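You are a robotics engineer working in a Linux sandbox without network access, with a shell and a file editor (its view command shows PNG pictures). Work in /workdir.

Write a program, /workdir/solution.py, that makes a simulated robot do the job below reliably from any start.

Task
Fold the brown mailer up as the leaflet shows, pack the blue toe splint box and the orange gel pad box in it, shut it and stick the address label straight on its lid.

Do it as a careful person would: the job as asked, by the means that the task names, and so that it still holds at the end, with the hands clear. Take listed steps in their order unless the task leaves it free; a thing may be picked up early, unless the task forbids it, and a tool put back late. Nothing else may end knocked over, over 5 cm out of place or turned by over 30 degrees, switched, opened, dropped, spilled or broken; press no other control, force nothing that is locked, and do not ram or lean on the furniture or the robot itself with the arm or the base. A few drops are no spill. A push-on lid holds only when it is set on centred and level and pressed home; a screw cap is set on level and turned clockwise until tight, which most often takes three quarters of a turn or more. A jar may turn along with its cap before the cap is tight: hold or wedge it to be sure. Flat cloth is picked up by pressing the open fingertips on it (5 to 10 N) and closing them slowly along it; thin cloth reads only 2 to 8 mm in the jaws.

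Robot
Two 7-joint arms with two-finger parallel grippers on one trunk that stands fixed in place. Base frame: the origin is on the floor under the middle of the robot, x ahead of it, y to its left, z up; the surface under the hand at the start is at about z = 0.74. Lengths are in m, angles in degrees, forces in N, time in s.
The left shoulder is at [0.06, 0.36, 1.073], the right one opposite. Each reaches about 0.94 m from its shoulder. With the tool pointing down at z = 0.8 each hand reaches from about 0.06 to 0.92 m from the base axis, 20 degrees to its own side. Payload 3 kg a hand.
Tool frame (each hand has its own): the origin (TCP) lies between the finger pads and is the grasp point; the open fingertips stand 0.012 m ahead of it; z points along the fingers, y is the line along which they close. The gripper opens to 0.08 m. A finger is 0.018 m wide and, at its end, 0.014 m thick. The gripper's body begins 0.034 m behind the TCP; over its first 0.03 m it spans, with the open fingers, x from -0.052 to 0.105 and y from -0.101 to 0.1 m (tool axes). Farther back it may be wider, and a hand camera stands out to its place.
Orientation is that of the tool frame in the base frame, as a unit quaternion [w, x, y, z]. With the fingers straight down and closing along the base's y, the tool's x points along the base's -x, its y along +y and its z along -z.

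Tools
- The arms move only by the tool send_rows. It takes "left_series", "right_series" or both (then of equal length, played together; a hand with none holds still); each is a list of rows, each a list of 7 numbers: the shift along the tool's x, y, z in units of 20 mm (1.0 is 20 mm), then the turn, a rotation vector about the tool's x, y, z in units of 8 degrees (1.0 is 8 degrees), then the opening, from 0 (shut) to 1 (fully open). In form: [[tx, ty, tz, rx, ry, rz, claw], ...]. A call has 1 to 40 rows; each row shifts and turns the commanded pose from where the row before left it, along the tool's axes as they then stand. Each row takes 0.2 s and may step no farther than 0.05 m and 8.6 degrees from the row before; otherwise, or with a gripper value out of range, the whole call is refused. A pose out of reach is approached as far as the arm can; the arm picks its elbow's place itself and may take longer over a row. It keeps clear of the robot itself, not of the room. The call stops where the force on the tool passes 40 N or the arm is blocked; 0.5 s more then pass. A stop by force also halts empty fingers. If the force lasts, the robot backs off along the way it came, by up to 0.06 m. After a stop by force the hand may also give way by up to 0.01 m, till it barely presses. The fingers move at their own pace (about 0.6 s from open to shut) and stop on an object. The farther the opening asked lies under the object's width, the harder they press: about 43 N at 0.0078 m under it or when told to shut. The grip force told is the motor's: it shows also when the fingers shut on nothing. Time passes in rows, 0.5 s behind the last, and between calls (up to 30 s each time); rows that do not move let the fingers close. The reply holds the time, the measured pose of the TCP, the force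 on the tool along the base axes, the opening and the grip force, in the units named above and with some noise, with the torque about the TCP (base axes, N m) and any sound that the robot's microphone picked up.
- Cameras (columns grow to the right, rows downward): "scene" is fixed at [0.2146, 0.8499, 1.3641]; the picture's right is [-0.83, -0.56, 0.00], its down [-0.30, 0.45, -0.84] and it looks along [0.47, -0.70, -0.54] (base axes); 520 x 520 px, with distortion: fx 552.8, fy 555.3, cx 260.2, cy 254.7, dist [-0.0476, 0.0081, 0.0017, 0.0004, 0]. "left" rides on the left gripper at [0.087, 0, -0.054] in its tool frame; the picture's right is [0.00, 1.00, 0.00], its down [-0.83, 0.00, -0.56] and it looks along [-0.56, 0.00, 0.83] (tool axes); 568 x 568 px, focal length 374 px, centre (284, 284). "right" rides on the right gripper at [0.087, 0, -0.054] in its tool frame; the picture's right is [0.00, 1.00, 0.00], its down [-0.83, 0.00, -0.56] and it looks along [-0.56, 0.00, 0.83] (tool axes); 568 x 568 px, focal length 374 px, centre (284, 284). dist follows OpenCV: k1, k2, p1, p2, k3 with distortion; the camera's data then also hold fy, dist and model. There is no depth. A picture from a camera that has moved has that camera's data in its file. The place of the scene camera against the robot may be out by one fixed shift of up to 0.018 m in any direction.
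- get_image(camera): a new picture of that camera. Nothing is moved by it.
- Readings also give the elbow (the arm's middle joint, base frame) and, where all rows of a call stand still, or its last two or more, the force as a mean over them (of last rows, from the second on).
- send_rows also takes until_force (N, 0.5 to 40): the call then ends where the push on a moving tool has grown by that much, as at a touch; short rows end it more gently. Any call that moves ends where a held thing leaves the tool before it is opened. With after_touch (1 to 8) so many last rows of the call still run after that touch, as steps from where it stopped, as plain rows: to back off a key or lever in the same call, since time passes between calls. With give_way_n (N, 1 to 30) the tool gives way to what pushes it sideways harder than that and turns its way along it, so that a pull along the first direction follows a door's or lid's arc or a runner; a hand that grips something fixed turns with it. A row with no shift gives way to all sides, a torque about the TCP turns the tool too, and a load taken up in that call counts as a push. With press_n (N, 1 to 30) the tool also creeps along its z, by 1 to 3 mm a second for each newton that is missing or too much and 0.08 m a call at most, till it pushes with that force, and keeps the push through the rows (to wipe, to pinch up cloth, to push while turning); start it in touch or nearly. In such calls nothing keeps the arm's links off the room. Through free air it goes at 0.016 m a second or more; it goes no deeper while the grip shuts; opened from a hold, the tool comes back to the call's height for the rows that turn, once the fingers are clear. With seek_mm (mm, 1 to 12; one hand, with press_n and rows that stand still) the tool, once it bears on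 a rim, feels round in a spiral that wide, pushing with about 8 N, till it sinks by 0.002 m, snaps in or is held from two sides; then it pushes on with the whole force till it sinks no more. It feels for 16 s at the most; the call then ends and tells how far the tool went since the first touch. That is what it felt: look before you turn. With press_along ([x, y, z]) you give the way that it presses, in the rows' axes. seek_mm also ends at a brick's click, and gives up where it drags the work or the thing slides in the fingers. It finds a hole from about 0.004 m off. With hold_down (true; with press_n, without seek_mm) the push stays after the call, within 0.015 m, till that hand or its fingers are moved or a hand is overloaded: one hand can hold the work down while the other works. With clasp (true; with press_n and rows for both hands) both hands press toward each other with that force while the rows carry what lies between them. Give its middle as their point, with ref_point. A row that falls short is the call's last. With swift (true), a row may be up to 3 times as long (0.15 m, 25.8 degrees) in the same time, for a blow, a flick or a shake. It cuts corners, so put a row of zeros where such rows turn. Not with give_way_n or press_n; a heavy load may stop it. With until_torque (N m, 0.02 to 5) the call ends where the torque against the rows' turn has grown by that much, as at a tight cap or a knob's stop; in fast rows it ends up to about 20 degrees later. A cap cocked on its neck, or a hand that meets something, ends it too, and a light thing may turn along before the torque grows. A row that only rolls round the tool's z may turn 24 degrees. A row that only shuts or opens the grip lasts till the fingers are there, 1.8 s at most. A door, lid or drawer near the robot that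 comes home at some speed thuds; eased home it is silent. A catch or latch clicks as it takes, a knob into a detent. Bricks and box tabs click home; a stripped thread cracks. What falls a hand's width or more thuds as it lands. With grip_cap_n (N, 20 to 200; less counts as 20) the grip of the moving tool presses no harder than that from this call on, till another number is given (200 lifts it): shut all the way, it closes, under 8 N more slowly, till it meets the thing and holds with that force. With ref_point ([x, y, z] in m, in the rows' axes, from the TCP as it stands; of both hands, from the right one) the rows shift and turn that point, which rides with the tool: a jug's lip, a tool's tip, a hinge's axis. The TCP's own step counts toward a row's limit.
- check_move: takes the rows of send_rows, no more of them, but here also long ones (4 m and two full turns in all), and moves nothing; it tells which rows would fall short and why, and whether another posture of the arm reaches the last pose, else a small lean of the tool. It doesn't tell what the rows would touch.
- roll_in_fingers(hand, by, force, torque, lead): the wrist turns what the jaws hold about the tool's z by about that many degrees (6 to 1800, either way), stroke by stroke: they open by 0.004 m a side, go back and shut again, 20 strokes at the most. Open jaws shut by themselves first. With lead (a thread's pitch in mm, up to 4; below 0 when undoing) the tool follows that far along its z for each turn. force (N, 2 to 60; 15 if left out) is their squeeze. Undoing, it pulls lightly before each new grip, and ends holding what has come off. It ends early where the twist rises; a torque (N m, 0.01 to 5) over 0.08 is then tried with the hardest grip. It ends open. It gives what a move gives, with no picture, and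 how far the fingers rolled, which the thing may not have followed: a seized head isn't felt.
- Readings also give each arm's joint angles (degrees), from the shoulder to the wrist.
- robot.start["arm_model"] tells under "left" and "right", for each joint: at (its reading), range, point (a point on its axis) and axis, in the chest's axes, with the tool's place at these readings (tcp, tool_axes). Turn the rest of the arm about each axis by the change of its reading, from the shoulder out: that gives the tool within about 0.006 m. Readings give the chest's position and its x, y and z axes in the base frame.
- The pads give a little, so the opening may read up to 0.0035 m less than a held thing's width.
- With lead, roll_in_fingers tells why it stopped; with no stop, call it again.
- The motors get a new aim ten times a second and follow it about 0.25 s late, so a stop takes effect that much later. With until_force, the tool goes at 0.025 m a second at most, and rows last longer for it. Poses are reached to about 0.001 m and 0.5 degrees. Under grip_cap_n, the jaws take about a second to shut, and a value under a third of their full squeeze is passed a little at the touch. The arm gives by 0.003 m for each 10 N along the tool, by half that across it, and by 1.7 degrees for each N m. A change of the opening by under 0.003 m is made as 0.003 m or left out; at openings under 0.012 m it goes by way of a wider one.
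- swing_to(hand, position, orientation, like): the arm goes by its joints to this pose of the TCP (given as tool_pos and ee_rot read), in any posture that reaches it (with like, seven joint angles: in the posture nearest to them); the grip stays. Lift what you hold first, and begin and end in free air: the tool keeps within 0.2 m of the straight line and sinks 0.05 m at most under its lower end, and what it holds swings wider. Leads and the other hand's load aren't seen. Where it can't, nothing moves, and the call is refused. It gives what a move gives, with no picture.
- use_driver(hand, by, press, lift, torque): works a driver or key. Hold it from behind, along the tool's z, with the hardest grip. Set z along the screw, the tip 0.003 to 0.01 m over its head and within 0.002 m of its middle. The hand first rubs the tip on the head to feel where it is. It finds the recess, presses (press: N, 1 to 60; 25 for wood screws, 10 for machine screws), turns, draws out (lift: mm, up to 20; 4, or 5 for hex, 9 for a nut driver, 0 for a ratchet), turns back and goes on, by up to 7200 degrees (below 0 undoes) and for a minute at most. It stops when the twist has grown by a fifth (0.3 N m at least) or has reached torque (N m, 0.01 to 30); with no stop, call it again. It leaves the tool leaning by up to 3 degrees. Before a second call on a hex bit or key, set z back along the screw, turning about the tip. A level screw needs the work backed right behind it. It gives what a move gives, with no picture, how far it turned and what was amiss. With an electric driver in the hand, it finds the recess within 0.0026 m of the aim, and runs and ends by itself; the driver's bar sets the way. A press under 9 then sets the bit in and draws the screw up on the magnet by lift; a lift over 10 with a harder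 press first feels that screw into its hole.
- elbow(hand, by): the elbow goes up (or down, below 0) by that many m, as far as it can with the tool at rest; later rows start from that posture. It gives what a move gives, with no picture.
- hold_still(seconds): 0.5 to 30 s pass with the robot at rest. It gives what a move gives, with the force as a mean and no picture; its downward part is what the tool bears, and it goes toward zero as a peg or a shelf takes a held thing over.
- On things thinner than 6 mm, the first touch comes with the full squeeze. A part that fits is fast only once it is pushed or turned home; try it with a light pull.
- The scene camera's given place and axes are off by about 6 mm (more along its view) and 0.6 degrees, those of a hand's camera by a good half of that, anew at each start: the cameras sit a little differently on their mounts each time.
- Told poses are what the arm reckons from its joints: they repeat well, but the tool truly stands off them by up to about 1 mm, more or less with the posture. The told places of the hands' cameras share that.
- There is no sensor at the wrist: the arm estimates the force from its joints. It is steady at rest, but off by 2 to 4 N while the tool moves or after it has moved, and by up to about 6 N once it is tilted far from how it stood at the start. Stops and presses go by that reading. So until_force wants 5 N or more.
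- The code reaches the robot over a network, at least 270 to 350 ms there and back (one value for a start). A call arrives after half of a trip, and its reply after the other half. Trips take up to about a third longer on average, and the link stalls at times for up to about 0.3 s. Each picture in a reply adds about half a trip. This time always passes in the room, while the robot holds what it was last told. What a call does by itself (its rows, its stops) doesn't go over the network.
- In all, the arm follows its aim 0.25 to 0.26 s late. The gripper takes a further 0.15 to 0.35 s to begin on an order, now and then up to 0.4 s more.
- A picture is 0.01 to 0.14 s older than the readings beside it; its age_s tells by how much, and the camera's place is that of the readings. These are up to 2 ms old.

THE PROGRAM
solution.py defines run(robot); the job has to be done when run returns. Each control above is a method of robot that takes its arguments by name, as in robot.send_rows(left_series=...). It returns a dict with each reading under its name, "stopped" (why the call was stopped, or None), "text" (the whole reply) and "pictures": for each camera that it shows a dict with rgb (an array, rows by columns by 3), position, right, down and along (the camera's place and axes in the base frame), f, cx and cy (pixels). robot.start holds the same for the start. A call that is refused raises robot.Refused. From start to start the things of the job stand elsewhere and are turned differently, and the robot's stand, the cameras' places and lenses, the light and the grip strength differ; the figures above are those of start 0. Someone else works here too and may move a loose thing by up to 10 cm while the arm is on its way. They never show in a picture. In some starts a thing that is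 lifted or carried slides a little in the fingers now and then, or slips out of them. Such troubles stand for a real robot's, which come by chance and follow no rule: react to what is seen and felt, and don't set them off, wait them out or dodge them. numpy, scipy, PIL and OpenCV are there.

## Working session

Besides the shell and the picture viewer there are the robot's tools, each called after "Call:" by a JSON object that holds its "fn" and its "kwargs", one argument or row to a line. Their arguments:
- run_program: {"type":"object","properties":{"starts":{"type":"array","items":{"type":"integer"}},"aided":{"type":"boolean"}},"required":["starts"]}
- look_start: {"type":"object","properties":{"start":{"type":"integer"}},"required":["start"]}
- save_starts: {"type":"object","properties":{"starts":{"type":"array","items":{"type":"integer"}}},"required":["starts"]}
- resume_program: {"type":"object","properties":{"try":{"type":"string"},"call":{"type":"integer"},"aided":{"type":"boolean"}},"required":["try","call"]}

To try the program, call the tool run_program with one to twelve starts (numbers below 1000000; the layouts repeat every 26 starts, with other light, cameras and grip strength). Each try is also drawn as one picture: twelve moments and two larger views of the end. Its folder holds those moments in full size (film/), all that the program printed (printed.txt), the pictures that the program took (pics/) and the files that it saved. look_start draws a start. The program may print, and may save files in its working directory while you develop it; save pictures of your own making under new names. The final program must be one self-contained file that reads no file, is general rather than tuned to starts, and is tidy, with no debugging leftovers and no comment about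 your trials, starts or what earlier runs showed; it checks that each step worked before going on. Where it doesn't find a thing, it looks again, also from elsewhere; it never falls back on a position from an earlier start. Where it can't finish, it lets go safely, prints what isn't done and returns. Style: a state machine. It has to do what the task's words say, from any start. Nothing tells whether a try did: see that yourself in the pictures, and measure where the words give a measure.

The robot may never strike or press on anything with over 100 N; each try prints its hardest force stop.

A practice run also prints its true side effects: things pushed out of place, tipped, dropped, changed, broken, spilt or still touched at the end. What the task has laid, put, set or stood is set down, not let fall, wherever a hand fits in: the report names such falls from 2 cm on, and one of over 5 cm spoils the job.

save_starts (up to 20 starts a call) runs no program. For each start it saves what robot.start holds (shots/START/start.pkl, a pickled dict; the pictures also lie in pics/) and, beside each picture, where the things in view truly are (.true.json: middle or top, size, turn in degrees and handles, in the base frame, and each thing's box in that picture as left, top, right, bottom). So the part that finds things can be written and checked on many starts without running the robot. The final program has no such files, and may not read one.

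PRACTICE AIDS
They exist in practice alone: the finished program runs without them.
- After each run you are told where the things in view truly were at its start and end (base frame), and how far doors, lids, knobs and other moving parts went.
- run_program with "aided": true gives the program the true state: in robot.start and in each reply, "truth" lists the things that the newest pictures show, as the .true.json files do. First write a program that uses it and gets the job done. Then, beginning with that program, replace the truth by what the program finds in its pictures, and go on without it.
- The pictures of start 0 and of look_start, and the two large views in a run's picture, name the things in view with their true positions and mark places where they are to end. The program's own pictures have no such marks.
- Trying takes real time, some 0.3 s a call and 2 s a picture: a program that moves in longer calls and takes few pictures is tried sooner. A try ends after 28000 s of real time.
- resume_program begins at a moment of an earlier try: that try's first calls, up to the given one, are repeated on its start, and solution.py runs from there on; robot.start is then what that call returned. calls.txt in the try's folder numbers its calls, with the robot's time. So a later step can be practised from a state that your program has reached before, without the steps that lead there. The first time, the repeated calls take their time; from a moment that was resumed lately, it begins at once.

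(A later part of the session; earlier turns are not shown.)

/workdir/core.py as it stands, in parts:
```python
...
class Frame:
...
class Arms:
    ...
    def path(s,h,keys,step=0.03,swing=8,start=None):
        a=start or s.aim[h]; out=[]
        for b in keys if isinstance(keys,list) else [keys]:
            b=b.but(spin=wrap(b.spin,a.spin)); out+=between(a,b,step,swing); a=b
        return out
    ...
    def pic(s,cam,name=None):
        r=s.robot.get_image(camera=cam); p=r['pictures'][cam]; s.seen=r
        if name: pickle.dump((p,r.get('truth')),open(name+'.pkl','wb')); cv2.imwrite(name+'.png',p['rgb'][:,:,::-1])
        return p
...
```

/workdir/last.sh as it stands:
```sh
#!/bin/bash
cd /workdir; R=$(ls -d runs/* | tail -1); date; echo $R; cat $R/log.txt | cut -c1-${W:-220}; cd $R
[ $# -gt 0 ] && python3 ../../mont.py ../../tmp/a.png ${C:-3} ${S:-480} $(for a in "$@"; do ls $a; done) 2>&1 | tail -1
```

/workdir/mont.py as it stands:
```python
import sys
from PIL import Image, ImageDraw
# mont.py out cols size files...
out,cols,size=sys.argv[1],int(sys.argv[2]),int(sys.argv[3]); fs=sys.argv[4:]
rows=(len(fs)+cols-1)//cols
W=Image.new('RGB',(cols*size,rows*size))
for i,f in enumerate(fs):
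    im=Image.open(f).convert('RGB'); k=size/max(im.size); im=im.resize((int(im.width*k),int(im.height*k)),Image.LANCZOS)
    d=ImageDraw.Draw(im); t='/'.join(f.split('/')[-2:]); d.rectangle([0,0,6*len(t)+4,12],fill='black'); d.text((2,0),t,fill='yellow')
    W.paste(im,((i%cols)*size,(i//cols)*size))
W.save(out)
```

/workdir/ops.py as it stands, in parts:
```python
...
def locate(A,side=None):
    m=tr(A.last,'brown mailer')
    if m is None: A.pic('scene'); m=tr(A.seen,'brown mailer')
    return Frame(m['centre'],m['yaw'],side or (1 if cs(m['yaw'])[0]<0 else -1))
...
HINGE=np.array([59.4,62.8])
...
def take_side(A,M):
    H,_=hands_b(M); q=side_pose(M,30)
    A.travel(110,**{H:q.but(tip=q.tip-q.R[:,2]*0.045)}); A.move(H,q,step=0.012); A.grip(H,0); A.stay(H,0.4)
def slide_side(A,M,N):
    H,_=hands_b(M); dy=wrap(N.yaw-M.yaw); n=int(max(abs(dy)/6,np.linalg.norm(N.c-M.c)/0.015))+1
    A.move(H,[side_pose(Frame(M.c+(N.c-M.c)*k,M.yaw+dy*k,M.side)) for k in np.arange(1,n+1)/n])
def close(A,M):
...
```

Call:
{"fn": "resume_program", "kwargs": {
  "try": "052_start9",
  "call": 182,
  "aided": true
}}

```text
start 9: the program ran to its end; ended at 610 s after 42 calls; force stops 0; side effects: none; picture: runs/054_start9/film.png
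truly, at the start (base frame, m): brown mailer middle [0.536, 0.162, 0.741], turned -81.0 degrees; blue toe splint box middle [0.604, 0.457, 0.749], turned 46.0 degrees; brown mailer inside top [0.54, 0.163, 0.743], turned -81.0 degrees; orange gel pad box middle [0.804, 0.395, 0.748], turned 15.0 degrees; address label middle [0.719, -0.194, 0.815], turned -58.0 degrees; brown mailer left inner wall middle [0.507, 0.351, 0.741], turned to 0.0 degrees (shut 90.0, open 0.0); brown mailer left wall top middle [0.512, 0.318, 0.741], turned to 0.0 degrees (shut 90.0, open 0.0); brown mailer left outer wall middle [0.517, 0.285, 0.741], turned to -0.0 degrees (shut 90.0, open 0.0); brown mailer left back ear middle [0.603, 0.289, 0.741], turned to 0.0 degrees (shut 90.0, open 0.0); brown mailer left front ear middle [0.434, 0.263, 0.741], turned to -0.0 degrees (shut 90.0, open 0.0); brown mailer right inner wall middle [0.565, -0.027, 0.741], turned to 0.0 degrees (shut 90.0, open 0.0); brown mailer right wall top middle [0.56, 0.006, 0.741], turned to 0.0 degrees (shut 90.0, open 0.0); brown mailer right outer wall middle [0.555, 0.04, 0.741], turned to -0.0 degrees (shut 90.0, open 0.0); brown mailer right back ear middle [0.638, 0.062, 0.741], turned to 0.0 degrees (shut 90.0, open 0.0); brown mailer left lid wing middle [0.691, 0.292, 0.741], turned to 0.0 degrees (shut 90.0, open 0.0); label feeder middle [0.755, -0.172, 0.777], turned -58.0 degrees
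truly, at the end (base frame, m): brown mailer middle [0.488, 0.059, 0.741], turned -91.0 degrees; address label middle [0.719, -0.194, 0.815], turned -58.0 degrees; brown mailer left front ear middle [0.458, 0.149, 0.771], turned to 89.5 degrees (shut 90.0, open 0.0); brown mailer left outer wall middle [0.49, 0.152, 0.772], turned to 89.5 degrees (shut 90.0, open 0.0); brown mailer left back ear middle [0.522, 0.148, 0.771], turned to 89.5 degrees (shut 90.0, open 0.0); brown mailer right outer wall middle [0.487, -0.035, 0.772], turned to 89.5 degrees (shut 90.0, open 0.0); brown mailer right lid wing middle [0.581, -0.027, 0.849], turned to 85.5 degrees (shut 90.0, open 0.0); brown mailer front wall middle [0.431, 0.06, 0.772], turned to 89.1 degrees (shut 90.0, open 0.0); brown mailer back wall middle [0.545, 0.058, 0.772], turned to 89.3 degrees (shut 90.0, open 0.0); brown mailer lid middle [0.593, 0.057, 0.83], turned to -59.6 degrees (shut 90.0, open 0.0); brown mailer tuck flap middle [0.646, 0.056, 0.883], turned to 48.7 degrees (shut 90.0, open 0.0); label feeder middle [0.755, -0.172, 0.777], turned -58.0 degrees
truly, parts that move: brown mailer left inner wall turns from 90 (shut) to 0 (open) degrees: 0 at the start, 0 to 0 on the way, 0 at the end; brown mailer left wall top turns from 90 (shut) to 0 (open) degrees: 0 at the start, 0 to 0 on the way, 0 at the end; brown mailer left outer wall turns from 90 (shut) to 0 (open) degrees: -0 at the start, -0 to 90.4 on the way, 89.5 at the end; brown mailer left back ear turns from 90 (shut) to 0 (open) degrees: 0 at the start, 0 to 90 on the way, 89.5 at the end; brown mailer left front ear turns from 90 (shut) to 0 (open) degrees: -0 at the start, -0 to 90 on the way, 89.5 at the end; brown mailer right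 inner wall turns from 90 (shut) to 0 (open) degrees: 0 at the start, 0 to 0 on the way, 0 at the end; brown mailer right wall top turns from 90 (shut) to 0 (open) degrees: 0 at the start, 0 to 88 on the way, 87.9 at the end; brown mailer right outer wall turns from 90 (shut) to 0 (open) degrees: -0 at the start, -0 to 89.5 on the way, 89.5 at the end
```

```bash
cd /workdir && ./last.sh box.png packed.png
```

```text
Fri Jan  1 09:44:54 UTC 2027
runs/054_start9
d l 517.6 [88.6 -5.9 28.1] c [90. -6. 28.] F [-1.7  1.   3.1] g 0.0341 M[0.428,0.079,0.742] y-90 t1 bW=87.8 fW=86.5 LbE=89.8 LfE=89.8 LoutW=90.3
pinch l 523.0 [89.6 -1.7 29.6] c [90. -2. 28.] F [ 1.  -0.3  8.7] g 0.0092 M[0.429,0.078,0.742] y-91 t0 bW=86.7 fW=86.2 LbE=89.8 LfE=89.8 LoutW=90.3
down l 525.6 [89.5 -1.4 29.3] c [90. -2. 26.] F [ 1.3 -2.5 13.6] g 0.0092 M[0.429,0.077,0.742] y-91 t0 bW=86.8 fW=86 LbE=89.7 LfE=89.7 LoutW=90.2
down l 526.7 [89.3 -1.4 29.1] c [90. -2. 24.] F [ 3.5 -0.8 20.4] g 0.0092 M[0.429,0.077,0.742] y-91 t0 bW=86.9 fW=86 LbE=89.8 LfE=89.8 LoutW=90.3
down l 527.7 [89.2 -1.3 28.2] c [90. -2. 22.] F [ 0.8 -1.5 20.6] g 0.0095 M[0.429,0.077,0.742] y-91 t0 bW=87 fW=85.9 LbE=89.6 LfE=89.6 LoutW=90
  TEXT heard: click, click
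down l 528.8 [89.  -1.2 27.9] c [90. -2. 20.] F [ 1.7 -3.4 26.5] g 0.0095 M[0.429,0.077,0.742] y-91 t0 bW=88.2 fW=86 LbE=89.9 LfE=90 LoutW=90.4
wait l 531.7 [89.  -1.2 27.6] c [90. -2. 20.] F [ 1.4 -2.5 25. ] g 0.0095 M[0.429,0.077,0.742] y-91 t0 bW=88.7 fW=86.1 LbE=89.8 LfE=89.8 LoutW=90.3
home l 539.5 [94.9  0.  17.8] c [97. -2. 12.] F [ 0.1  3.  18.7] g 0.0345 M[0.428,0.078,0.741] y-91 t0 bW=89.1 fW=86.4 LbE=89.5 LfE=89.5 LoutW=89.7
up l 541.7 [94.7 -2.3 89.6] c [95. -2. 90.] F [-0.4  0.9  0.8] g 0.0345 M[0.429,0.079,0.744] y-91 t3 bW=89.1 fW=88.5 LbE=89.5 LfE=89.5 LoutW=89.5
[0.489 0.059 0.74 ] -91.0
{'name': 'blue toe splint box', 'centre': [0.604, 0.457, 0.749], 'size': [0.105, 0.048, 0.018], 'yaw': 46.0, 'tilt': 0, 'foot_top_z': [0.74, 0.758]}
grip l 565.5 [-398.7  108.3    9. ] c [-399.9  108.     9. ] F [0.6 0.3 0.9] g 0.0464 M[0.489,0.059,0.741] y-91 t0
19.4
over l 573.2 [ 1.3  2.2 79.9] c [ 0.  2. 80.] F [0.6 0.6 0.4] g 0.0464 M[0.489,0.059,0.741] y-91 t0
low l 575.8 [ 1.1  2.3 27.1] c [ 0.  2. 27.] F [0.9 0.2 1.1] g 0.0464 M[0.489,0.059,0.741] y-91 t0 lid=-59.6
{'name': 'blue toe splint box', 'centre': [0.492, 0.059, 0.767], 'size': [0.105, 0.048, 0.018], 'yaw': 89.0, 'tilt': 8, 'foot_top_z': [0.755, 0.78]}
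out l 579.2 [ 0.8 -6.6 86.5] c [-0.  -6.4 86.4] F [-0.2  0.9  0.5] g 0.0535 M[0.489,0.059,0.741] y-91 t0 lid=-59.6
{'name': 'blue toe splint box', 'centre': [0.492, 0.059, 0.752], 'size': [0.105, 0.048, 0.018], 'yaw': 89.0, 'tilt': 0, 'foot_top_z': [0.743, 0.761]}
{'name': 'orange gel pad box', 'centre': [0.804, 0.395, 0.748], 'size': [0.085, 0.05, 0.017], 'yaw': 15.0, 'tilt': 0, 'foot_top_z': [0.74, 0.757]}
grip l 591.5 [-341.2  308.7    9.5] c [-341.4  309.1    9. ] F [0.2 0.9 1. ] g 0.0486 M[0.489,0.059,0.741] y-91 t0
17.6
over l 600.4 [ 0.9  2.3 79.2] c [ 0.  2. 80.] F [-0.3  0.8 -0.7] g 0.0486 M[0.489,0.059,0.741] y-91 t0
low l 603.1 [ 0.8  2.2 32.5] c [ 0.  2. 31.] F [-0.4  1.7  3.9] g 0.0488 M[0.489,0.059,0.741] y-91 t0 lid=-59.6
{'name': 'orange gel pad box', 'centre': [0.491, 0.058, 0.772], 'size': [0.085, 0.05, 0.017], 'yaw': -92.0, 'tilt': 7, 'foot_top_z': [0.761, 0.784]}
out l 607.1 [ 0.6 -6.8 90. ] c [-0.  -6.4 90.4] F [0.8 1.8 1. ] g 0.0557 M[0.488,0.059,0.741] y-91 t0 lid=-59.6
{'name': 'orange gel pad box', 'centre': [0.491, 0.058, 0.769], 'size': [0.085, 0.05, 0.017], 'yaw': -91.0, 'tilt': 0, 'foot_top_z': [0.761, 0.778]}
```

```bash
cd /workdir && ls && cat core.py && cat solution.py && tail -5 runs/054_start9/calls.txt
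```

```text
__pycache__
core.py
d1.py
d2.py
d3.py
d4.py
d5.py
d6.py
geom.py
last.sh
lib.py
mont.py
ops.py
pics
rect.py
runs
shots
solution.py
start0
tmp
import numpy as np, cv2, pickle
from scipy.spatial.transform import Rotation as Rot
from lib import log, angs, tr
TABLE=0.74
HANDS=('left','right')
UP=np.array([0,0,1.])
DOWN=np.diag([-1.,1,-1])
def unit(v):
    v=np.asarray(v,float); return v/np.linalg.norm(v)
def turn(rv): return Rot.from_rotvec(np.radians(rv)).as_matrix()
def wrap(a,mid=0): return (a-mid+180)%360-180+mid
def cs(a): return np.array([np.cos(np.radians(a)),np.sin(np.radians(a))])
def attitude(spin,lean):
    return turn([-lean[1],lean[0],0])@turn([0,0,spin])@DOWN
def spin_lean(R):
    b=-R[:,2]; n=np.hypot(b[0],b[1]); lean=b[:2]/max(n,1e-9)*np.degrees(np.arctan2(n,b[2]))
    x=turn([lean[1],-lean[0],0])@R[:,0]
    return np.degrees(np.arctan2(-x[1],-x[0])),lean
SPIN_MID={'left':-60,'right':60}
class Halt(Exception): pass
class Pose:
    """fingertip point, spin, lean, gap (mm)"""
    def __init__(s,tip,spin,lean=(0,0),gap=0): s.tip=np.array(tip,float); s.spin=spin; s.lean=np.array(lean,float); s.gap=gap; s.R=attitude(spin,s.lean); s.p=s.tip-0.012*s.R[:,2]
    def but(s,tip=None,spin=None,lean=None,gap=None,up=0):
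        return Pose((s.tip if tip is None else np.asarray(tip))+UP*up,s.spin if spin is None else spin,s.lean if lean is None else lean,s.gap if gap is None else gap)
    def t(s): return (s.p,s.R,s.gap/80)
def between(a,b,step=0.03,swing=8,n=None):
    ang=np.hypot(b.spin-a.spin,np.linalg.norm(b.lean-a.lean))
    n=n or max(1,int(np.ceil(max(np.linalg.norm(b.tip-a.tip)/step,ang/swing))))
    return [Pose(a.tip+(b.tip-a.tip)*k,a.spin+(b.spin-a.spin)*k,a.lean+(b.lean-a.lean)*k,a.gap+(b.gap-a.gap)*k) for k in np.arange(1,n+1)/n]
class Frame:
    def __init__(s,c,yaw,side=1):
        s.c=np.array([c[0],c[1],TABLE]); s.yaw=yaw; s.side=side; s.R=turn([0,0,yaw])@np.diag([side,1.,1])
    def at(s,u,v,w=0): return s.c+s.R@np.array([u,v,w])/1000
    def of(s,p): return s.R.T@(p-s.c)*1000
    def mirrored(s,side): return Frame(s.c,s.yaw,side)
    def pose(s,tip,cam,lean=(0,0),gap=0,edge=(0,0,0)):
        """cam: azimuth of the camera side; edge: offset (tool x, mirrored tool y, tool z; mm) of the point that is put at tip"""
        x=s.R[:2,:2]@cs(cam); q=Pose(s.at(*tip),np.degrees(np.arctan2(-x[1],-x[0])),s.R[:2,:2]@np.array(lean,float),gap)
        return q.but(q.tip-q.R@(np.array(edge)*[1,s.side,1])/1000)
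class Arms:
    def __init__(s,robot):
        s.robot=robot; s.last=robot.start; s.aim={}; s.bearing=set(); s.heard=''
        for h in HANDS: s.aim[h]=s.measured(h)
    def measured(s,h):
        q=s.last[h+'_ee_rot']; R=Rot.from_quat([*q[1:],q[0]]).as_matrix(); spin,lean=spin_lean(R)
        return Pose(np.array(s.last[h+'_tool_pos'])+0.012*R[:,2],wrap(spin,s.aim[h].spin if h in s.aim else SPIN_MID[h]),lean,s.aim[h].gap if h in s.aim else (0 if s.last[h+'_grasp_force']>10 else s.last[h+'_opening']*1000))
    def force(s,h): return np.array(s.last[h+'_force'])
    def rows(s,h,path):
        a=s.aim[h]; out=[]
        for b in path:
            out.append([float(x) for x in (*(a.R.T@(b.p-a.p)/0.02),*(np.degrees(Rot.from_matrix(a.R.T@b.R).as_rotvec())/8),np.clip(b.gap/80,0,1))]); a=b
        return out
    def send(s,paths,**kw):
        paths={**{h:[s.aim[h]] for h in s.bearing},**paths}
        n=max(len(v) for v in paths.values())
        paths={h:list(v)+[v[-1]]*(n-len(v)) for h,v in paths.items()}
        for i in range(0,n,40):
            s.last=s.robot.send_rows(**{h+'_series':s.rows(h,v[i:i+40]) for h,v in paths.items()},**kw)
            short=[k for k in s.last if 'reach' in k]; s.heard+=str(s.last.get('heard',''))
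            for l in s.last['text'].split('\n'):
                if not l.startswith(('left_','right_','chest','time','stopp','stops so','left joints','right joints')): log('  TEXT',l[:200])
            for h,v in paths.items():
                s.aim[h]=v[i:i+40][-1]
                if short or s.last['stopped'] or 'press_n' in kw: s.aim[h]=s.measured(h)
            if short: raise Halt(short[0])
            if s.last['stopped']:
                log('STOP',s.last['stopped'][:90])
                if 'left the tool' in s.last['stopped']: return s.send({h:between(s.aim[h],v[-1],0.005) for h,v in paths.items()},**kw)
                if 'limit' in s.last['stopped'] or not('until_force' in kw): raise Halt(s.last['stopped'])
                return False
        return True
    def path(s,h,keys,step=0.03,swing=8,start=None):
        a=start or s.aim[h]; out=[]
        for b in keys if isinstance(keys,list) else [keys]:
            b=b.but(spin=wrap(b.spin,a.spin)); out+=between(a,b,step,swing); a=b
        return out
    def move(s,h,keys,step=0.03,swing=8,**kw): return s.send({h:s.path(h,keys,step,swing)},**kw)
    def route(s,h,to,height):
        a=s.aim[h]; z=TABLE+height/1000; to=to.but(spin=wrap(to.spin,SPIN_MID[h]))
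        a1=a.but(up=max(0,z-a.tip[2])); b1=to.but(up=max(0,z-to.tip[2]))
        out=between(a,a1,0.035) if a1.tip[2]>a.tip[2]+1e-4 else []
        out+=between(a1,b1,0.04)
        return out+(between(b1,to,0.025) if b1.tip[2]>to.tip[2]+1e-4 else [])
    def travel(s,height=60,**to):
        s.bearing-=set(to)
        for k in range(3):
            try: return s.send({h:s.route(h,q,height if k==0 else min(height,(s.aim[h].tip[2]-TABLE)*1000)) for h,q in to.items()})
            except Halt as e:
                if 'reach' not in str(e) or k==2: raise
    def press(s,h,force=20,gap=5):
        f0=s.force(h)[2]; s.bearing.add(h); s.move(h,s.aim[h].but(up=-(gap+force/3)/1000),step=0.006)
        for _ in range(2):
            miss=force-(s.force(h)[2]-f0)
            if abs(miss)<3: break
            s.move(h,s.aim[h].but(up=-miss/3000),step=0.006)
    def feel(s,h,to,force=12):
        if not s.move(h,to,step=0.005,until_force=force): raise Halt('met something')
    def lift(s,h,up=20):
        s.bearing.discard(h); s.move(h,s.aim[h].but(up=up/1000),step=0.012); s.sync(h)
    def sync(s,h):
        m=s.measured(h)
        if np.linalg.norm(m.tip-s.aim[h].tip)>0.0012: log('  sync',h,np.round((m.tip-s.aim[h].tip)*1000,1)); s.aim[h]=m
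    def grip(s,h,gap,**kw): s.send({h:[s.aim[h].but(gap=gap)]},**kw)
    def wait(s,t):
        s.last=s.robot.hold_still(seconds=t); s.heard+=str(s.last.get('heard',''))
        for l in s.last['text'].split('\n'):
            if not l.startswith(('left_','right_','chest','time','stopp','stops so','left joints','right joints')): log('  TEXT',l[:200])
    def stay(s,h,t): s.send({h:[s.aim[h]]*int(t/0.2)})
    def pic(s,cam,name=None):
        r=s.robot.get_image(camera=cam); p=r['pictures'][cam]; s.seen=r
        if name: pickle.dump((p,r.get('truth')),open(name+'.pkl','wb')); cv2.imwrite(name+'.png',p['rgb'][:,:,::-1])
        return p
def st(A,M,h,tag,keys=()):
    a=' '.join(x for x in angs(A.last).replace(', ',',').split() if x[0] in 'Myt' and x[:2]!='tu' or any(k in x for k in keys))
    log(tag,h[0],A.last['time'],np.round(M.of(A.measured(h).tip),1),'c',np.round(M.of(A.aim[h].tip),1),'F',np.round(M.R.T@A.force(h),1),'g',A.last[h+'_opening'],a)
import sys; sys.path.insert(0,'/workdir')
from ops import *
def run(robot):
    A=Arms(robot); M=locate(A,-1)
    seat(A,M,False); aside(A,M,-90)
    N=Frame((0.49,0.06),-90,-1); slide(A,M,N); let_front(A,N); aside(A,N.mirrored(1),-90); A.pic('scene','box')
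    M=locate(A,1); log(M.c,M.yaw)
    pack(A,M,'blue toe splint box',27); pack(A,M,'orange gel pad box',31); A.pic('scene','packed')
220 603.1 s send_rows
221 605.4 s send_rows
222 607.1 s send_rows
223 609.6 s send_rows
224 610.0 s get_image
```

```bash
cd /workdir && cat ops.py && cat lib.py && cat last.sh
```

```text
from core import *
def locate(A,side=None):
    m=tr(A.last,'brown mailer')
    if m is None: A.pic('scene'); m=tr(A.seen,'brown mailer')
    return Frame(m['centre'],m['yaw'],side or (1 if cs(m['yaw'])[0]<0 else -1))
def drag(A,h,c,yaw,u=124,gain=1.06):
    N=Frame(c,yaw)
    for k in range(8):
        M=locate(A,1); dy=wrap(yaw-M.yaw)
        log('drag',A.last['time'],np.round((N.c-M.c)*1000),dy)
        if np.linalg.norm(N.c-M.c)<0.004 and abs(dy)<1.6: break
        f=min(1,100/max(abs(dy),1)); n=int(f*max(abs(dy)/1.8,np.linalg.norm(N.at(u,0)-M.at(u,0))/0.008))+2
        q=M.pose((u,0,9),180,gap=78); want=SPIN_MID[h]/2-gain*f*dy/2
        q=q.but(spin=want+(q.spin-want+90)%180-90); A.travel(30 if k else 70,**{h:q}); A.press(h,21,6)
        a=A.aim[h]; loc=M.of(a.tip)
        A.move(h,[Pose(Frame(M.c+(N.c-M.c)*t,M.yaw+dy*t).at(*loc),a.spin+gain*dy*t,gap=78) for t in f*np.arange(1,n+1)/n]); log('  F',A.force(h))
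        A.lift(h,30)
def hands_b(M): return ('left','right') if M.side==1 else ('right','left')
def flap_pose(M,hinge,out,angle,u=72,r=48,lean=25):
    """near bottom edge of the shut fingers on the outer face of a flap hinged at v=hinge"""
    c,s=cs(angle)
    return M.pose((u,hinge+out*(r*c+1.5*s),1.5+r*s-1.5*c),90*out,(0,out*lean),0,edge=(-9,0,0))
def arc(f,a,b,step=8): return [f(t) for t in np.linspace(a,b,max(1,int(np.ceil(abs(b-a)/step)))+1)[1:]]
def link_pose(M,th,phi,alpha,gap=0):
    h=np.array([56.5,1.5])+61.4*cs(th)+109.1*cs(phi)+19*cs(alpha)
    return M.pose((0,*h),0,(0,90-alpha),gap)
def back_wall(A,M):
    F,L=hands_b(M); K=['bW','lid=','tuck','bE']
    A.move(L,A.aim[L].but(tip=A.aim[L].tip+M.R@[0,0.015,0]))
    q=link_pose(M,0,0,88,36)
    A.travel(90,**{L:q.but(tip=q.tip-q.R[:,2]*0.05),F:M.pose((-25,-22,12),-90,(0,-22),80)})
    A.press(F,22); A.move(L,q,step=0.012); A.grip(L,0); st(A,M,L,'pinched',K)
    def go(keys,tag):
        A.move(L,[link_pose(M,*k) for k in keys],step=0.006); st(A,M,L,tag,K); st(A,M,F,'   ')
    def taut(keys,tag):
        A.move(L,[M.pose((0,*(np.array([56.5,1.5])+r*cs(e)+19*cs(al))),0,(0,90-al),0) for e,r,al in keys],step=0.012); st(A,M,L,tag,K); st(A,M,F,'   ')
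    taut([(7,171,90),(15,171,92),(25,171,95),(35,171,98),(48,171,95),(60,171,100),(72,171,98),(84,171,92)],'up')
    A.wait(2); st(A,M,F,'waited')
    taut([(72,171,80),(60,171,70),(48,171,60),(35,171,52),(22,171,46)],'down')
    for r in (163,159,155,151,147,143):
        taut([(22,r,46)],'push')
        if tr(A.last,'brown mailer lid')['now']<-25: break
    else: return
    go([(66,3,55),(78,14,66),(90,25,70)],'90')
    go([(105,33,70),(120,40,68),(135,44,65),(145,46,65)],'145')
    go([(155,46,65)],'155')
    A.wait(20); st(A,M,L,'held',K)
    go([(135,42,65),(115,36,68),(100,31,72),(88,27,78)],'back')
    A.grip(L,36); A.move(L,A.aim[L].but(tip=A.aim[L].tip-A.aim[L].R[:,2]*0.05)); st(A,M,L,'free',K); A.lift(F)
def front_wall(A,M):
    F,L=hands_b(M); K=['fW','fE','bW']
    P=lambda t,r=48: flap_pose(M,-56.5,-1,t,u=72,r=r,lean=np.interp(t,[0,40,90,132],[25,30,40,42]))
    out=M.pose((72,-127,-14),-90,(0,-25),0,edge=(-9,0,0))
    A.travel(130,**{F:out.but(up=0.13)}); st(A,M,F,'F out',K)
    A.travel(150,**{L:M.pose((-58,4,12),-90,(0,0),80),F:out.but(up=0.03)}); st(A,M,L,'over',K)
    A.press(L,18,gap=8); st(A,M,L,'hold',K)
    A.feel(F,out); A.move(F,P(-16),step=0.012)
    A.move(F,arc(P,-16,40)); st(A,M,F,'40',K)
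    A.move(F,arc(P,40,90)); st(A,M,F,'90',K); st(A,M,L,'   ')
    A.move(F,arc(P,90,132)); st(A,M,F,'132',K); st(A,M,L,'   ')
    A.move(F,P(139)); st(A,M,F,'139',K); st(A,M,L,'   ')
    A.wait(28); st(A,M,F,'held',K)
    A.move(F,arc(P,139,70)); st(A,M,F,'off',K)
    A.lift(L,75); st(A,M,L,'free',K)
def hold_pose(M,gap=0,u=-60,lean=(-22,-4)):
    return M.pose((u,-58.8,32),180,lean,gap)
def aside(A,M,cam):
    """worker of M turns to this camera azimuth beside the box"""
    _,W=hands_b(M); a=A.aim[W]; q=M.pose((215,10,100),cam,(0,0),a.gap); q=q.but(spin=wrap(q.spin,SPIN_MID[W]))
    A.move(W,[a.but(up=max(0,q.tip[2]-0.02-a.tip[2])),q.but(spin=a.spin)]); A.send({W:between(A.aim[W],q)})
def take_front(A,M,height=130,**kw):
    H,_=hands_b(M); q=hold_pose(M,34,**kw); q=q.but(tip=q.tip+M.R@[0,-0.003,0])
    A.travel(height,**{H:q.but(tip=q.tip-q.R[:,2]*0.045)}); A.move(H,q,step=0.015); A.move(H,hold_pose(M,0,**kw)); A.stay(H,0.4)
def slide(A,M,N,**kw):
    H,_=hands_b(M); dy=wrap(N.yaw-M.yaw); n=int(max(abs(dy)/6,np.linalg.norm(N.c-M.c)/0.015))+1
    A.move(H,[hold_pose(Frame(M.c+(N.c-M.c)*k,M.yaw+dy*k,M.side),**kw) for k in np.arange(1,n+1)/n])
FRONT_EAR=[(132,-90,30),(141,-61,29),(139,-45,28),(127,-31,26),(112,-22,25),(95,-18,25),(82,-23,25),(73,-28,25)]
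BACK_EAR=[(144,108,22),(136,84,22),(135,58,22),(128,38,22),(111,25,22),(92,22,22),(82,27,22),(76,34,22)]
def ears(A,M):
    H,W=hands_b(M); S='R' if M.side==1 else 'L'; K=[S+'fE',S+'bE','bW','fW','lid=']
    for sweep,cam,lean in ((FRONT_EAR,-90,6),(BACK_EAR,180,44)):
        P=[M.pose(p,cam,(lean,0),0) for p in sweep]
        aside(A,M,cam); A.travel(0,**{W:P[0].but(tip=P[0].tip+M.R@[0.04,0,0.02])}); A.move(W,P[0],step=0.015)
        A.move(W,P[1:5],step=0.01); st(A,M,W,'mid',K)
        A.move(W,P[5:],step=0.008); st(A,M,W,'deep',K)
        A.wait(5)
        if cam==-90: A.move(W,[P[6],P[5],P[4].but(up=0.005),P[4].but(up=0.05)],step=0.012)
        else: A.move(W,[P[6],P[5],P[4],P[4].but(tip=P[4].tip+M.R@[0.05,0,0.03])],step=0.012)
        st(A,M,W,'off',K)
def let_front(A,M):
    H,_=hands_b(M); A.grip(H,34); q=A.aim[H]; A.move(H,q.but(tip=q.tip-q.R[:,2]*0.06),step=0.02)
def swap(A,M):
    """the worker of M takes the front wall; returns the mirrored frame"""
    N=M.mirrored(-M.side); aside(A,M,0); take_front(A,N,0); let_front(A,M); return N
def roll_paths(M):
    def back(u,w,v):
        gap,lean,twist=(np.interp(w,[10,70],k) for k in ([20,50],[28,35],[-16,0]))
        return M.pose((u,v,w),twist-90,lean*cs(twist),gap,edge=(0,gap/2+14.5,0))
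    def pad(u,w,lean,gap): return M.pose((u,-6,w),-90,(lean,0),gap,edge=(0,gap/2,0))
    def lifted(t):
        c,s=cs(t); r=np.interp(t,[50,90],[117,108])
        return back(93.2+r*c+1.5*s,1.5+r*s-1.5*c,np.interp(t,[25,75],[-45,-8]))
    enter=[back(234,20,-45),back(234,-12,-45),back(213,-12,-45)]
    up=arc(lifted,-6,90,6)
    over=[back(93.2+46*cs(t)[0]+1.5,62.6+46*cs(t)[1],-8) for t in (102,114,126)]
    down=[pad(*k) for k in ((64,90,33,48),(61,78,28,48),(59,66,22,47),(58,53,14,46),(60,42,7,43),(66,33,2,38),(73,28,0,34))]
    return enter,up,over,down
def roll(A,M,first):
    H,W=hands_b(M); S='R' if M.side==1 else 'L'; K=[S+'outW',S+'Wtop',S+'inW',S+'fE',S+'bE','bW','fW']
    enter,up,over,down=roll_paths(M)
    aside(A,M,-90); A.travel(0,**{W:enter[0]}); A.feel(W,enter[1]); A.move(W,enter[2],step=0.012); st(A,M,W,'in',K)
    A.move(W,up); st(A,M,W,'90',K)
    A.move(W,over,step=0.006); st(A,M,W,'126',K)
    seat(A,M,first)
def seat(A,M,first):
    H,W=hands_b(M); S='R' if M.side==1 else 'L'; K=[S+'outW',S+'Wtop',S+'inW',S+'fE',S+'bE','bW','fW']
    down=roll_paths(M)[3]; A.move(W,down,step=0.006,swing=5); st(A,M,W,'d',K)
    P=lambda w,u=90,g=34:M.pose((u+g/2,-2,w),-90,(0,0),g)
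    f0=A.force(W)[2]; A.heard=''
    def bear(limit):
        for _ in range(14):
            if 'click' in A.heard or A.force(W)[2]-f0>limit: break
            A.move(W,A.aim[W].but(up=-0.002),step=0.003); st(A,M,W,'down',K)
        for _ in range(3):
            A.wait(2); st(A,M,W,'wait',K)
            if 'click' in A.heard: break
    for k in range(4):
        A.move(W,P(28,73),step=0.006); A.grip(W,0); A.wait(8 if first and k==0 else 2); st(A,M,W,'pinch',K)
        if (k+first)%2:
            A.grip(W,34); A.move(W,P(26),step=0.003); st(A,M,W,'flat',K); A.move(W,P(16),step=0.003); bear(30)
            A.move(W,P(26,86),step=0.006)
        else:
            A.grip(W,0,grip_cap_n=20); bear(27); A.move(W,P(28,90,0),step=0.006); A.grip(W,34,grip_cap_n=200)
            if 'click' in A.heard: A.move(W,[P(26,80),P(12,80)],step=0.004); A.wait(2); st(A,M,W,'home',K)
        if 'click' in A.heard: break
    A.move(W,[P(32,78),P(90,78)],step=0.012); st(A,M,W,'up',K)
def wing_pose(M,angle,r=43,lean=25,v=192):
    c,s=cs(angle)
    return M.pose((82+r*c+1.5*s,v,1.5+r*s-1.5*c),0,(lean,0),0,edge=(-9,0,0))
def wing_hold(M,w=11): return M.pose((-30,113,w),180,(-15,0),44)
WK=['wing','tuck','lid=']
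def wing(A,M,deep=148):
    W,H=hands_b(M); P=lambda t,r=43: wing_pose(M,t,r)
    out=P(-16,64)
    A.travel(90,**{H:wing_hold(M),W:out.but(up=0.03)}); A.press(H,22); st(A,M,H,'hold',WK)
    A.feel(W,out); A.move(W,P(-16,45),step=0.012); st(A,M,W,'under',WK)
    A.move(W,arc(P,-16,40)); st(A,M,W,'40',WK)
    A.move(W,arc(P,40,deep)); st(A,M,W,'deep',WK); st(A,M,H,'   '); A.wait(5)
    A.move(W,arc(P,deep,60)); st(A,M,W,'off',WK)
    A.lift(H,15)
def tuck_pose(M,t,r=44): return flap_pose(M,227,1,t,u=np.interp(t,[10,70],[71,32]),r=r)
def tuck_hold(M,w=12): return M.pose((-20,144,w),-90,(0,-24),50)
def tuck(A,M,deep=160):
    F,L=hands_b(M); P=lambda t,r=44: tuck_pose(M,t,r)
    out=M.pose((71,292,-14),90,(0,25),0,edge=(-9,0,0))
    A.travel(90,**{F:tuck_hold(M),L:out.but(up=0.03)})
    A.press(F,22); st(A,M,F,'hold')
    A.feel(L,out); A.move(L,P(-16,48),step=0.012)
    A.move(L,arc(P,-16,40)); st(A,M,L,'40',WK)
    A.move(L,arc(P,40,deep)); st(A,M,L,'deep',WK); st(A,M,F,'   '); A.wait(10)
    A.move(L,arc(P,deep,60)); st(A,M,L,'off',WK)

def pack(A,M,name,level):
    """M: side 1 frame in A"""
    h='left'; g=tr(A.last,name) or (A.pic('scene') is None) or tr(A.seen,name); log(g)
    G=Frame(g['centre'],g['yaw']); q=G.pose((0,0,9),180,gap=76); q=q.but(spin=wrap(q.spin*2,-120)/2)
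    A.travel(110,**{h:q.but(up=0.03)}); A.feel(h,q); A.grip(h,0,grip_cap_n=20); st(A,M,h,'grip'); log(A.last[h+'_grasp_force'])
    P=lambda u,v,w,lean=0,gap=0: M.pose((u,v,w),180,(0,lean),gap)
    A.move(h,q.but(gap=0,up=0.03),step=0.015)
    A.move(h,[P(-190,-35,45),P(-180,-35,85),P(-20,-35,85,-4),P(0,2,80,-8)],step=0.02); st(A,M,h,'over')
    A.move(h,P(0,2,level,-8),step=0.006); st(A,M,h,'low',['lid=']); w=A.last[h+'_opening']*1000; log(tr(A.last,name))
    A.grip(h,w+7,grip_cap_n=200); q=A.aim[h]; A.move(h,q.but(tip=q.tip-q.R[:,2]*0.06),step=0.015); st(A,M,h,'out',['lid=']); log(tr(A.last,name))
    A.move(h,[P(-20,-35,90,0,60),P(-180,-35,90,0,76)])
HINGE=np.array([59.4,62.8])
def on_lid(phi,r): return HINGE+r*cs(phi)+1.5*cs(phi-90)
def on_tuck(phi,th,b): return HINGE+109.1*cs(phi)+b*cs(phi+th)+1.5*cs(phi+th-90)
def scoop(M,phi,r,lean,gap,u=10):
    return M.pose((u,*(on_lid(phi,r)+gap/2*cs(180-lean))),0,(0,lean),gap)
def straddle(M,phi,th,r=76,b=34):
    d=on_tuck(phi,th,b)-on_lid(phi,r)
    return scoop(M,phi,r,wrap(180-np.degrees(np.arctan2(d[1],d[0]))),np.linalg.norm(d))
SCOOP=[(14,135,58,80),(14,106,58,80),(28,100,58,80),(42,92,58,80),(56,82,58,80),(70,76,58,80),(82,76,56,76),(92,76,54,66)]
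STRADDLE=[(92,72),(100,80),(112,88),(124,94),(134,100),(142,106),(148,110),(153,110),(157,108)]
SHUT=[(158,76,-20,58),(164,76,-6,60),(172,76,4,60),(180,76,8,60)]
def side_pose(M,gap=0): return M.pose((-89.8,-36,38),-90,(0,-18),gap)
def take_side(A,M):
    H,_=hands_b(M); q=side_pose(M,30)
    A.travel(110,**{H:q.but(tip=q.tip-q.R[:,2]*0.045)}); A.move(H,q,step=0.012); A.grip(H,0); A.stay(H,0.4)
def slide_side(A,M,N):
    H,_=hands_b(M); dy=wrap(N.yaw-M.yaw); n=int(max(abs(dy)/6,np.linalg.norm(N.c-M.c)/0.015))+1
    A.move(H,[side_pose(Frame(M.c+(N.c-M.c)*k,M.yaw+dy*k,M.side)) for k in np.arange(1,n+1)/n])
def close(A,M):
    H,W=hands_b(M); K=['lid=','tuck','wing','bW','fW']
    q=scoop(M,*SCOOP[0]); A.travel(200,**{W:q.but(tip=q.tip+M.R@[0,0.04,0.02])}); A.move(W,q,step=0.015); st(A,M,W,'behind',K)
    for k in SCOOP[1:]: A.move(W,scoop(M,*k),step=0.008); st(A,M,W,k,K)
    A.move(W,straddle(M,*STRADDLE[0]),step=0.005); A.wait(3); st(A,M,W,'str',K)
    A.grip(H,24); q=A.aim[H]; q=q.but(tip=q.tip-q.R[:,2]*0.04); A.move(H,[q,q.but(tip=q.tip+M.R@[0.0,-0.30,0.05])],step=0.025); st(A,M,W,'let go',K)
    for k in STRADDLE[1:]: A.move(W,straddle(M,*k),step=0.005); st(A,M,W,k,K)
    for k in SHUT: A.move(W,scoop(M,*k),step=0.004); st(A,M,W,k,K)
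import numpy as np, cv2, pickle
from scipy.spatial.transform import Rotation as Rot
np.set_printoptions(precision=4,suppress=True,linewidth=200)
def log(*a):
    with open('log.txt','a') as f: print(*a,file=f)
HANDS=('left','right')
def unit(v):
    v=np.asarray(v,float); return v/np.linalg.norm(v)
def rot(axis,deg): return Rot.from_rotvec(unit(axis)*np.radians(deg)).as_matrix()
def q2R(q): return Rot.from_quat([q[1],q[2],q[3],q[0]]).as_matrix()
def R2q(R):
    q=Rot.from_matrix(R).as_quat(); return [float(q[3]),float(q[0]),float(q[1]),float(q[2])]
DOWN=np.array([[-1.,0,0],[0,1,0],[0,0,-1]])
CAMP=np.array([0.087,0,-0.054])
CAMR=np.array([[0,1,0],unit([-0.827,0,-0.562]),unit([-0.562,0,0.827])]).T
def look_pose(eye,target,down):
    a=unit(np.subtract(target,eye)); d=np.asarray(down,float); d=unit(d-a*(d@a)); r=np.cross(d,a)
    R=np.array([r,d,a]).T@CAMR.T
    return np.asarray(eye)-R@CAMP,R
class Halt(Exception): pass
class Bot:
    def __init__(s,robot):
        s.r=robot; s.last=robot.start; s.cmd={}; s.n=0
        for h in HANDS: s.sync(h); 
        s.g={h:min(1,s.last[h+'_opening']/0.08) for h in HANDS}
    def pose(s,h): return np.array(s.last[h+'_tool_pos']),q2R(s.last[h+'_ee_rot'])
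    def sync(s,h): s.cmd[h]=s.pose(h)
    def force(s,h): return np.array(s.last[h+'_force'])
    def rows(s,h,poses):
        p,R=s.cmd[h]; out=[]
        for q,Q,g in poses:
            out.append([*(R.T@(q-p)/0.02),*(np.degrees(Rot.from_matrix(R.T@Q).as_rotvec())/8),float(np.clip(g,0,1))])
            p,R=q,Q
        return [[float(x) for x in r] for r in out]
    def send(s,paths,**kw):
        n=max(len(v) for v in paths.values())
        paths={h:list(v)+[v[-1]]*(n-len(v)) for h,v in paths.items()}
        for i in range(0,n,40):
            s.last=s.r.send_rows(**{h+'_series':s.rows(h,v[i:i+40]) for h,v in paths.items()},**kw)
            for h,v in paths.items():
                q,Q,g=v[i:i+40][-1]; s.cmd[h]=(q,Q); s.g[h]=g
            for k in s.last:
                if 'reach' in k: log('SHORT',k,s.last[k]); raise Halt(k)
            known=('left_','right_','chest','time','stopp','stops so','left joints','right joints')
            for l in s.last['text'].split('\n'):
                if not l.startswith(known): log('  TEXT',l[:200])
            if s.last['stopped']:
                log('STOP',s.last['stopped'][:75])
                for h in paths: s.sync(h)
                if 'until_force' not in kw or 'limit' in s.last['stopped']: raise Halt(s.last['stopped'])
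                return False
        if 'press_n' in kw:
            for h in paths: s.sync(h)
        return True
    def line(s,h,p=None,R=None,g=None,step=0.03,turn=8,start=None,n=None):
        p0,R0=start or s.cmd[h]
        p=p0 if p is None else np.asarray(p,float); R=R0 if R is None else R; g=s.g[h] if g is None else g
        rv=Rot.from_matrix(R0.T@R).as_rotvec()
        n=n or max(1,int(np.ceil(max(np.linalg.norm(p-p0)/step,np.degrees(np.linalg.norm(rv))/turn))))
        return [(p0+(p-p0)*k/n,R0@Rot.from_rotvec(rv*k/n).as_matrix(),g) for k in range(1,n+1)]
    def go(s,h,p=None,R=None,g=None,step=0.03,turn=8,**kw):
        return s.send({h:s.line(h,p,R,g,step,turn)},**kw)
    def show(s,h,tag=''):
        p,R=s.pose(h); q,Q=s.cmd[h]
        print(tag,h,'t',s.last['time'],'p',p,'err mm',np.round((p-q)*1000,1),'deg',round(np.degrees(Rot.from_matrix(Q.T@R).magnitude()),1),'F',s.force(h),'open',s.last[h+'_opening'],'J',s.last[h+'_joint angles'])
    def pic(s,cam,name=None):
        r=s.r.get_image(camera=cam); p=r['pictures'][cam]
        if name:
            pickle.dump((p,r.get('truth')),open(name+'.pkl','wb')); cv2.imwrite(name+'.png',p['rgb'][:,:,::-1])
        return p

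def frame(x,z):
    z=unit(z); x=np.asarray(x,float); x=unit(x-z*(x@z)); return np.array([x,np.cross(z,x),z]).T
class Mailer:
    def __init__(s,c,yaw): s.c=np.array([c[0],c[1],0.74]); s.yaw=yaw; s.R=rot([0,0,1],yaw)
    def P(s,u,v,w): return s.c+s.R@np.array([u,v,w])/1000
    def D(s,u,v,w): return s.R@np.array([u,v,w],float)
    def inv(s,p): return s.R.T@(p-s.c)*1000
    def tip(s,tip,x,z):
        R=frame(s.D(*x),s.D(*z)); return s.P(*tip)-R[:,2]*0.012,R
def tr(r,name):
    for t in r['truth']:
        if t['name']==name: return t
SH={'left':'L','right':'R','front':'f','back':'b','inner':'in','outer':'out','wall':'W','top':'top','ear':'E','lid':'lid','wing':'wing','tuck':'tuck','flap':''}
def angs(r):
    o=[]
    for t in sorted(r.get('truth',[]),key=lambda t:t['name']):
        if 'now' in t: o.append(''.join(SH.get(w,w) for w in t['name'].split()[2:])+'=%g'%t['now'])
        elif t['name']=='brown mailer': o.append('M%s y%g t%g'%(t['centre'],t['yaw'],t['tilt']))
    return ' '.join(o)

def state(b,M,h,tag,keys=None):
    p,R=b.pose(h); a=angs(b.last)
    if keys: a=' '.join(x for x in a.split() if any(x.startswith(k) for k in keys))
    log(tag,h[0],b.last['time'],np.round(M.inv(p+R[:,2]*0.012),1),'c',np.round(M.inv(b.cmd[h][0]+b.cmd[h][1][:,2]*0.012),1),'F',np.round(M.R.T@b.force(h),1),a)
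def corner(M,out,along,s,w,tilt,side=1):
    """finger's near bottom edge at distance s along out, height w; hand leans outward by tilt; side=1: camera outside"""
    o=np.array([*out,0.]); t=np.array([-o[1],o[0],0]); a=np.radians(tilt); up=np.array([0,0,1.])
    z=-o*np.sin(a)-up*np.cos(a); x=o*np.cos(a)-up*np.sin(a)
    return M.tip(o*s+t*along+up*w+9*x,side*x,z)
#!/bin/bash
cd /workdir; R=$(ls -d runs/* | tail -1); date; echo $R; cat $R/log.txt | cut -c1-${W:-220}; cd $R
[ $# -gt 0 ] && python3 ../../mont.py ../../tmp/a.png ${C:-3} ${S:-480} $(for a in "$@"; do ls $a; done) 2>&1 | tail -1
```

```bash
cd /workdir && cat > solution.py <<'E'
import sys; sys.path.insert(0,'/workdir')
from ops import *
import ops
def run(robot):
    A=Arms(robot); M=locate(A,-1); log(M.c,M.yaw)
    ops.HINGE[:]=(57.3,62.9)
    take_side(A,M); N=Frame((0.53,0.05),0,-1); slide_side(A,M,N); A.pic('scene','slid'); M=locate(A,-1); log(M.c,M.yaw)
    close(A,M); A.pic('scene','closed')
E
```

```text
(no output)
```

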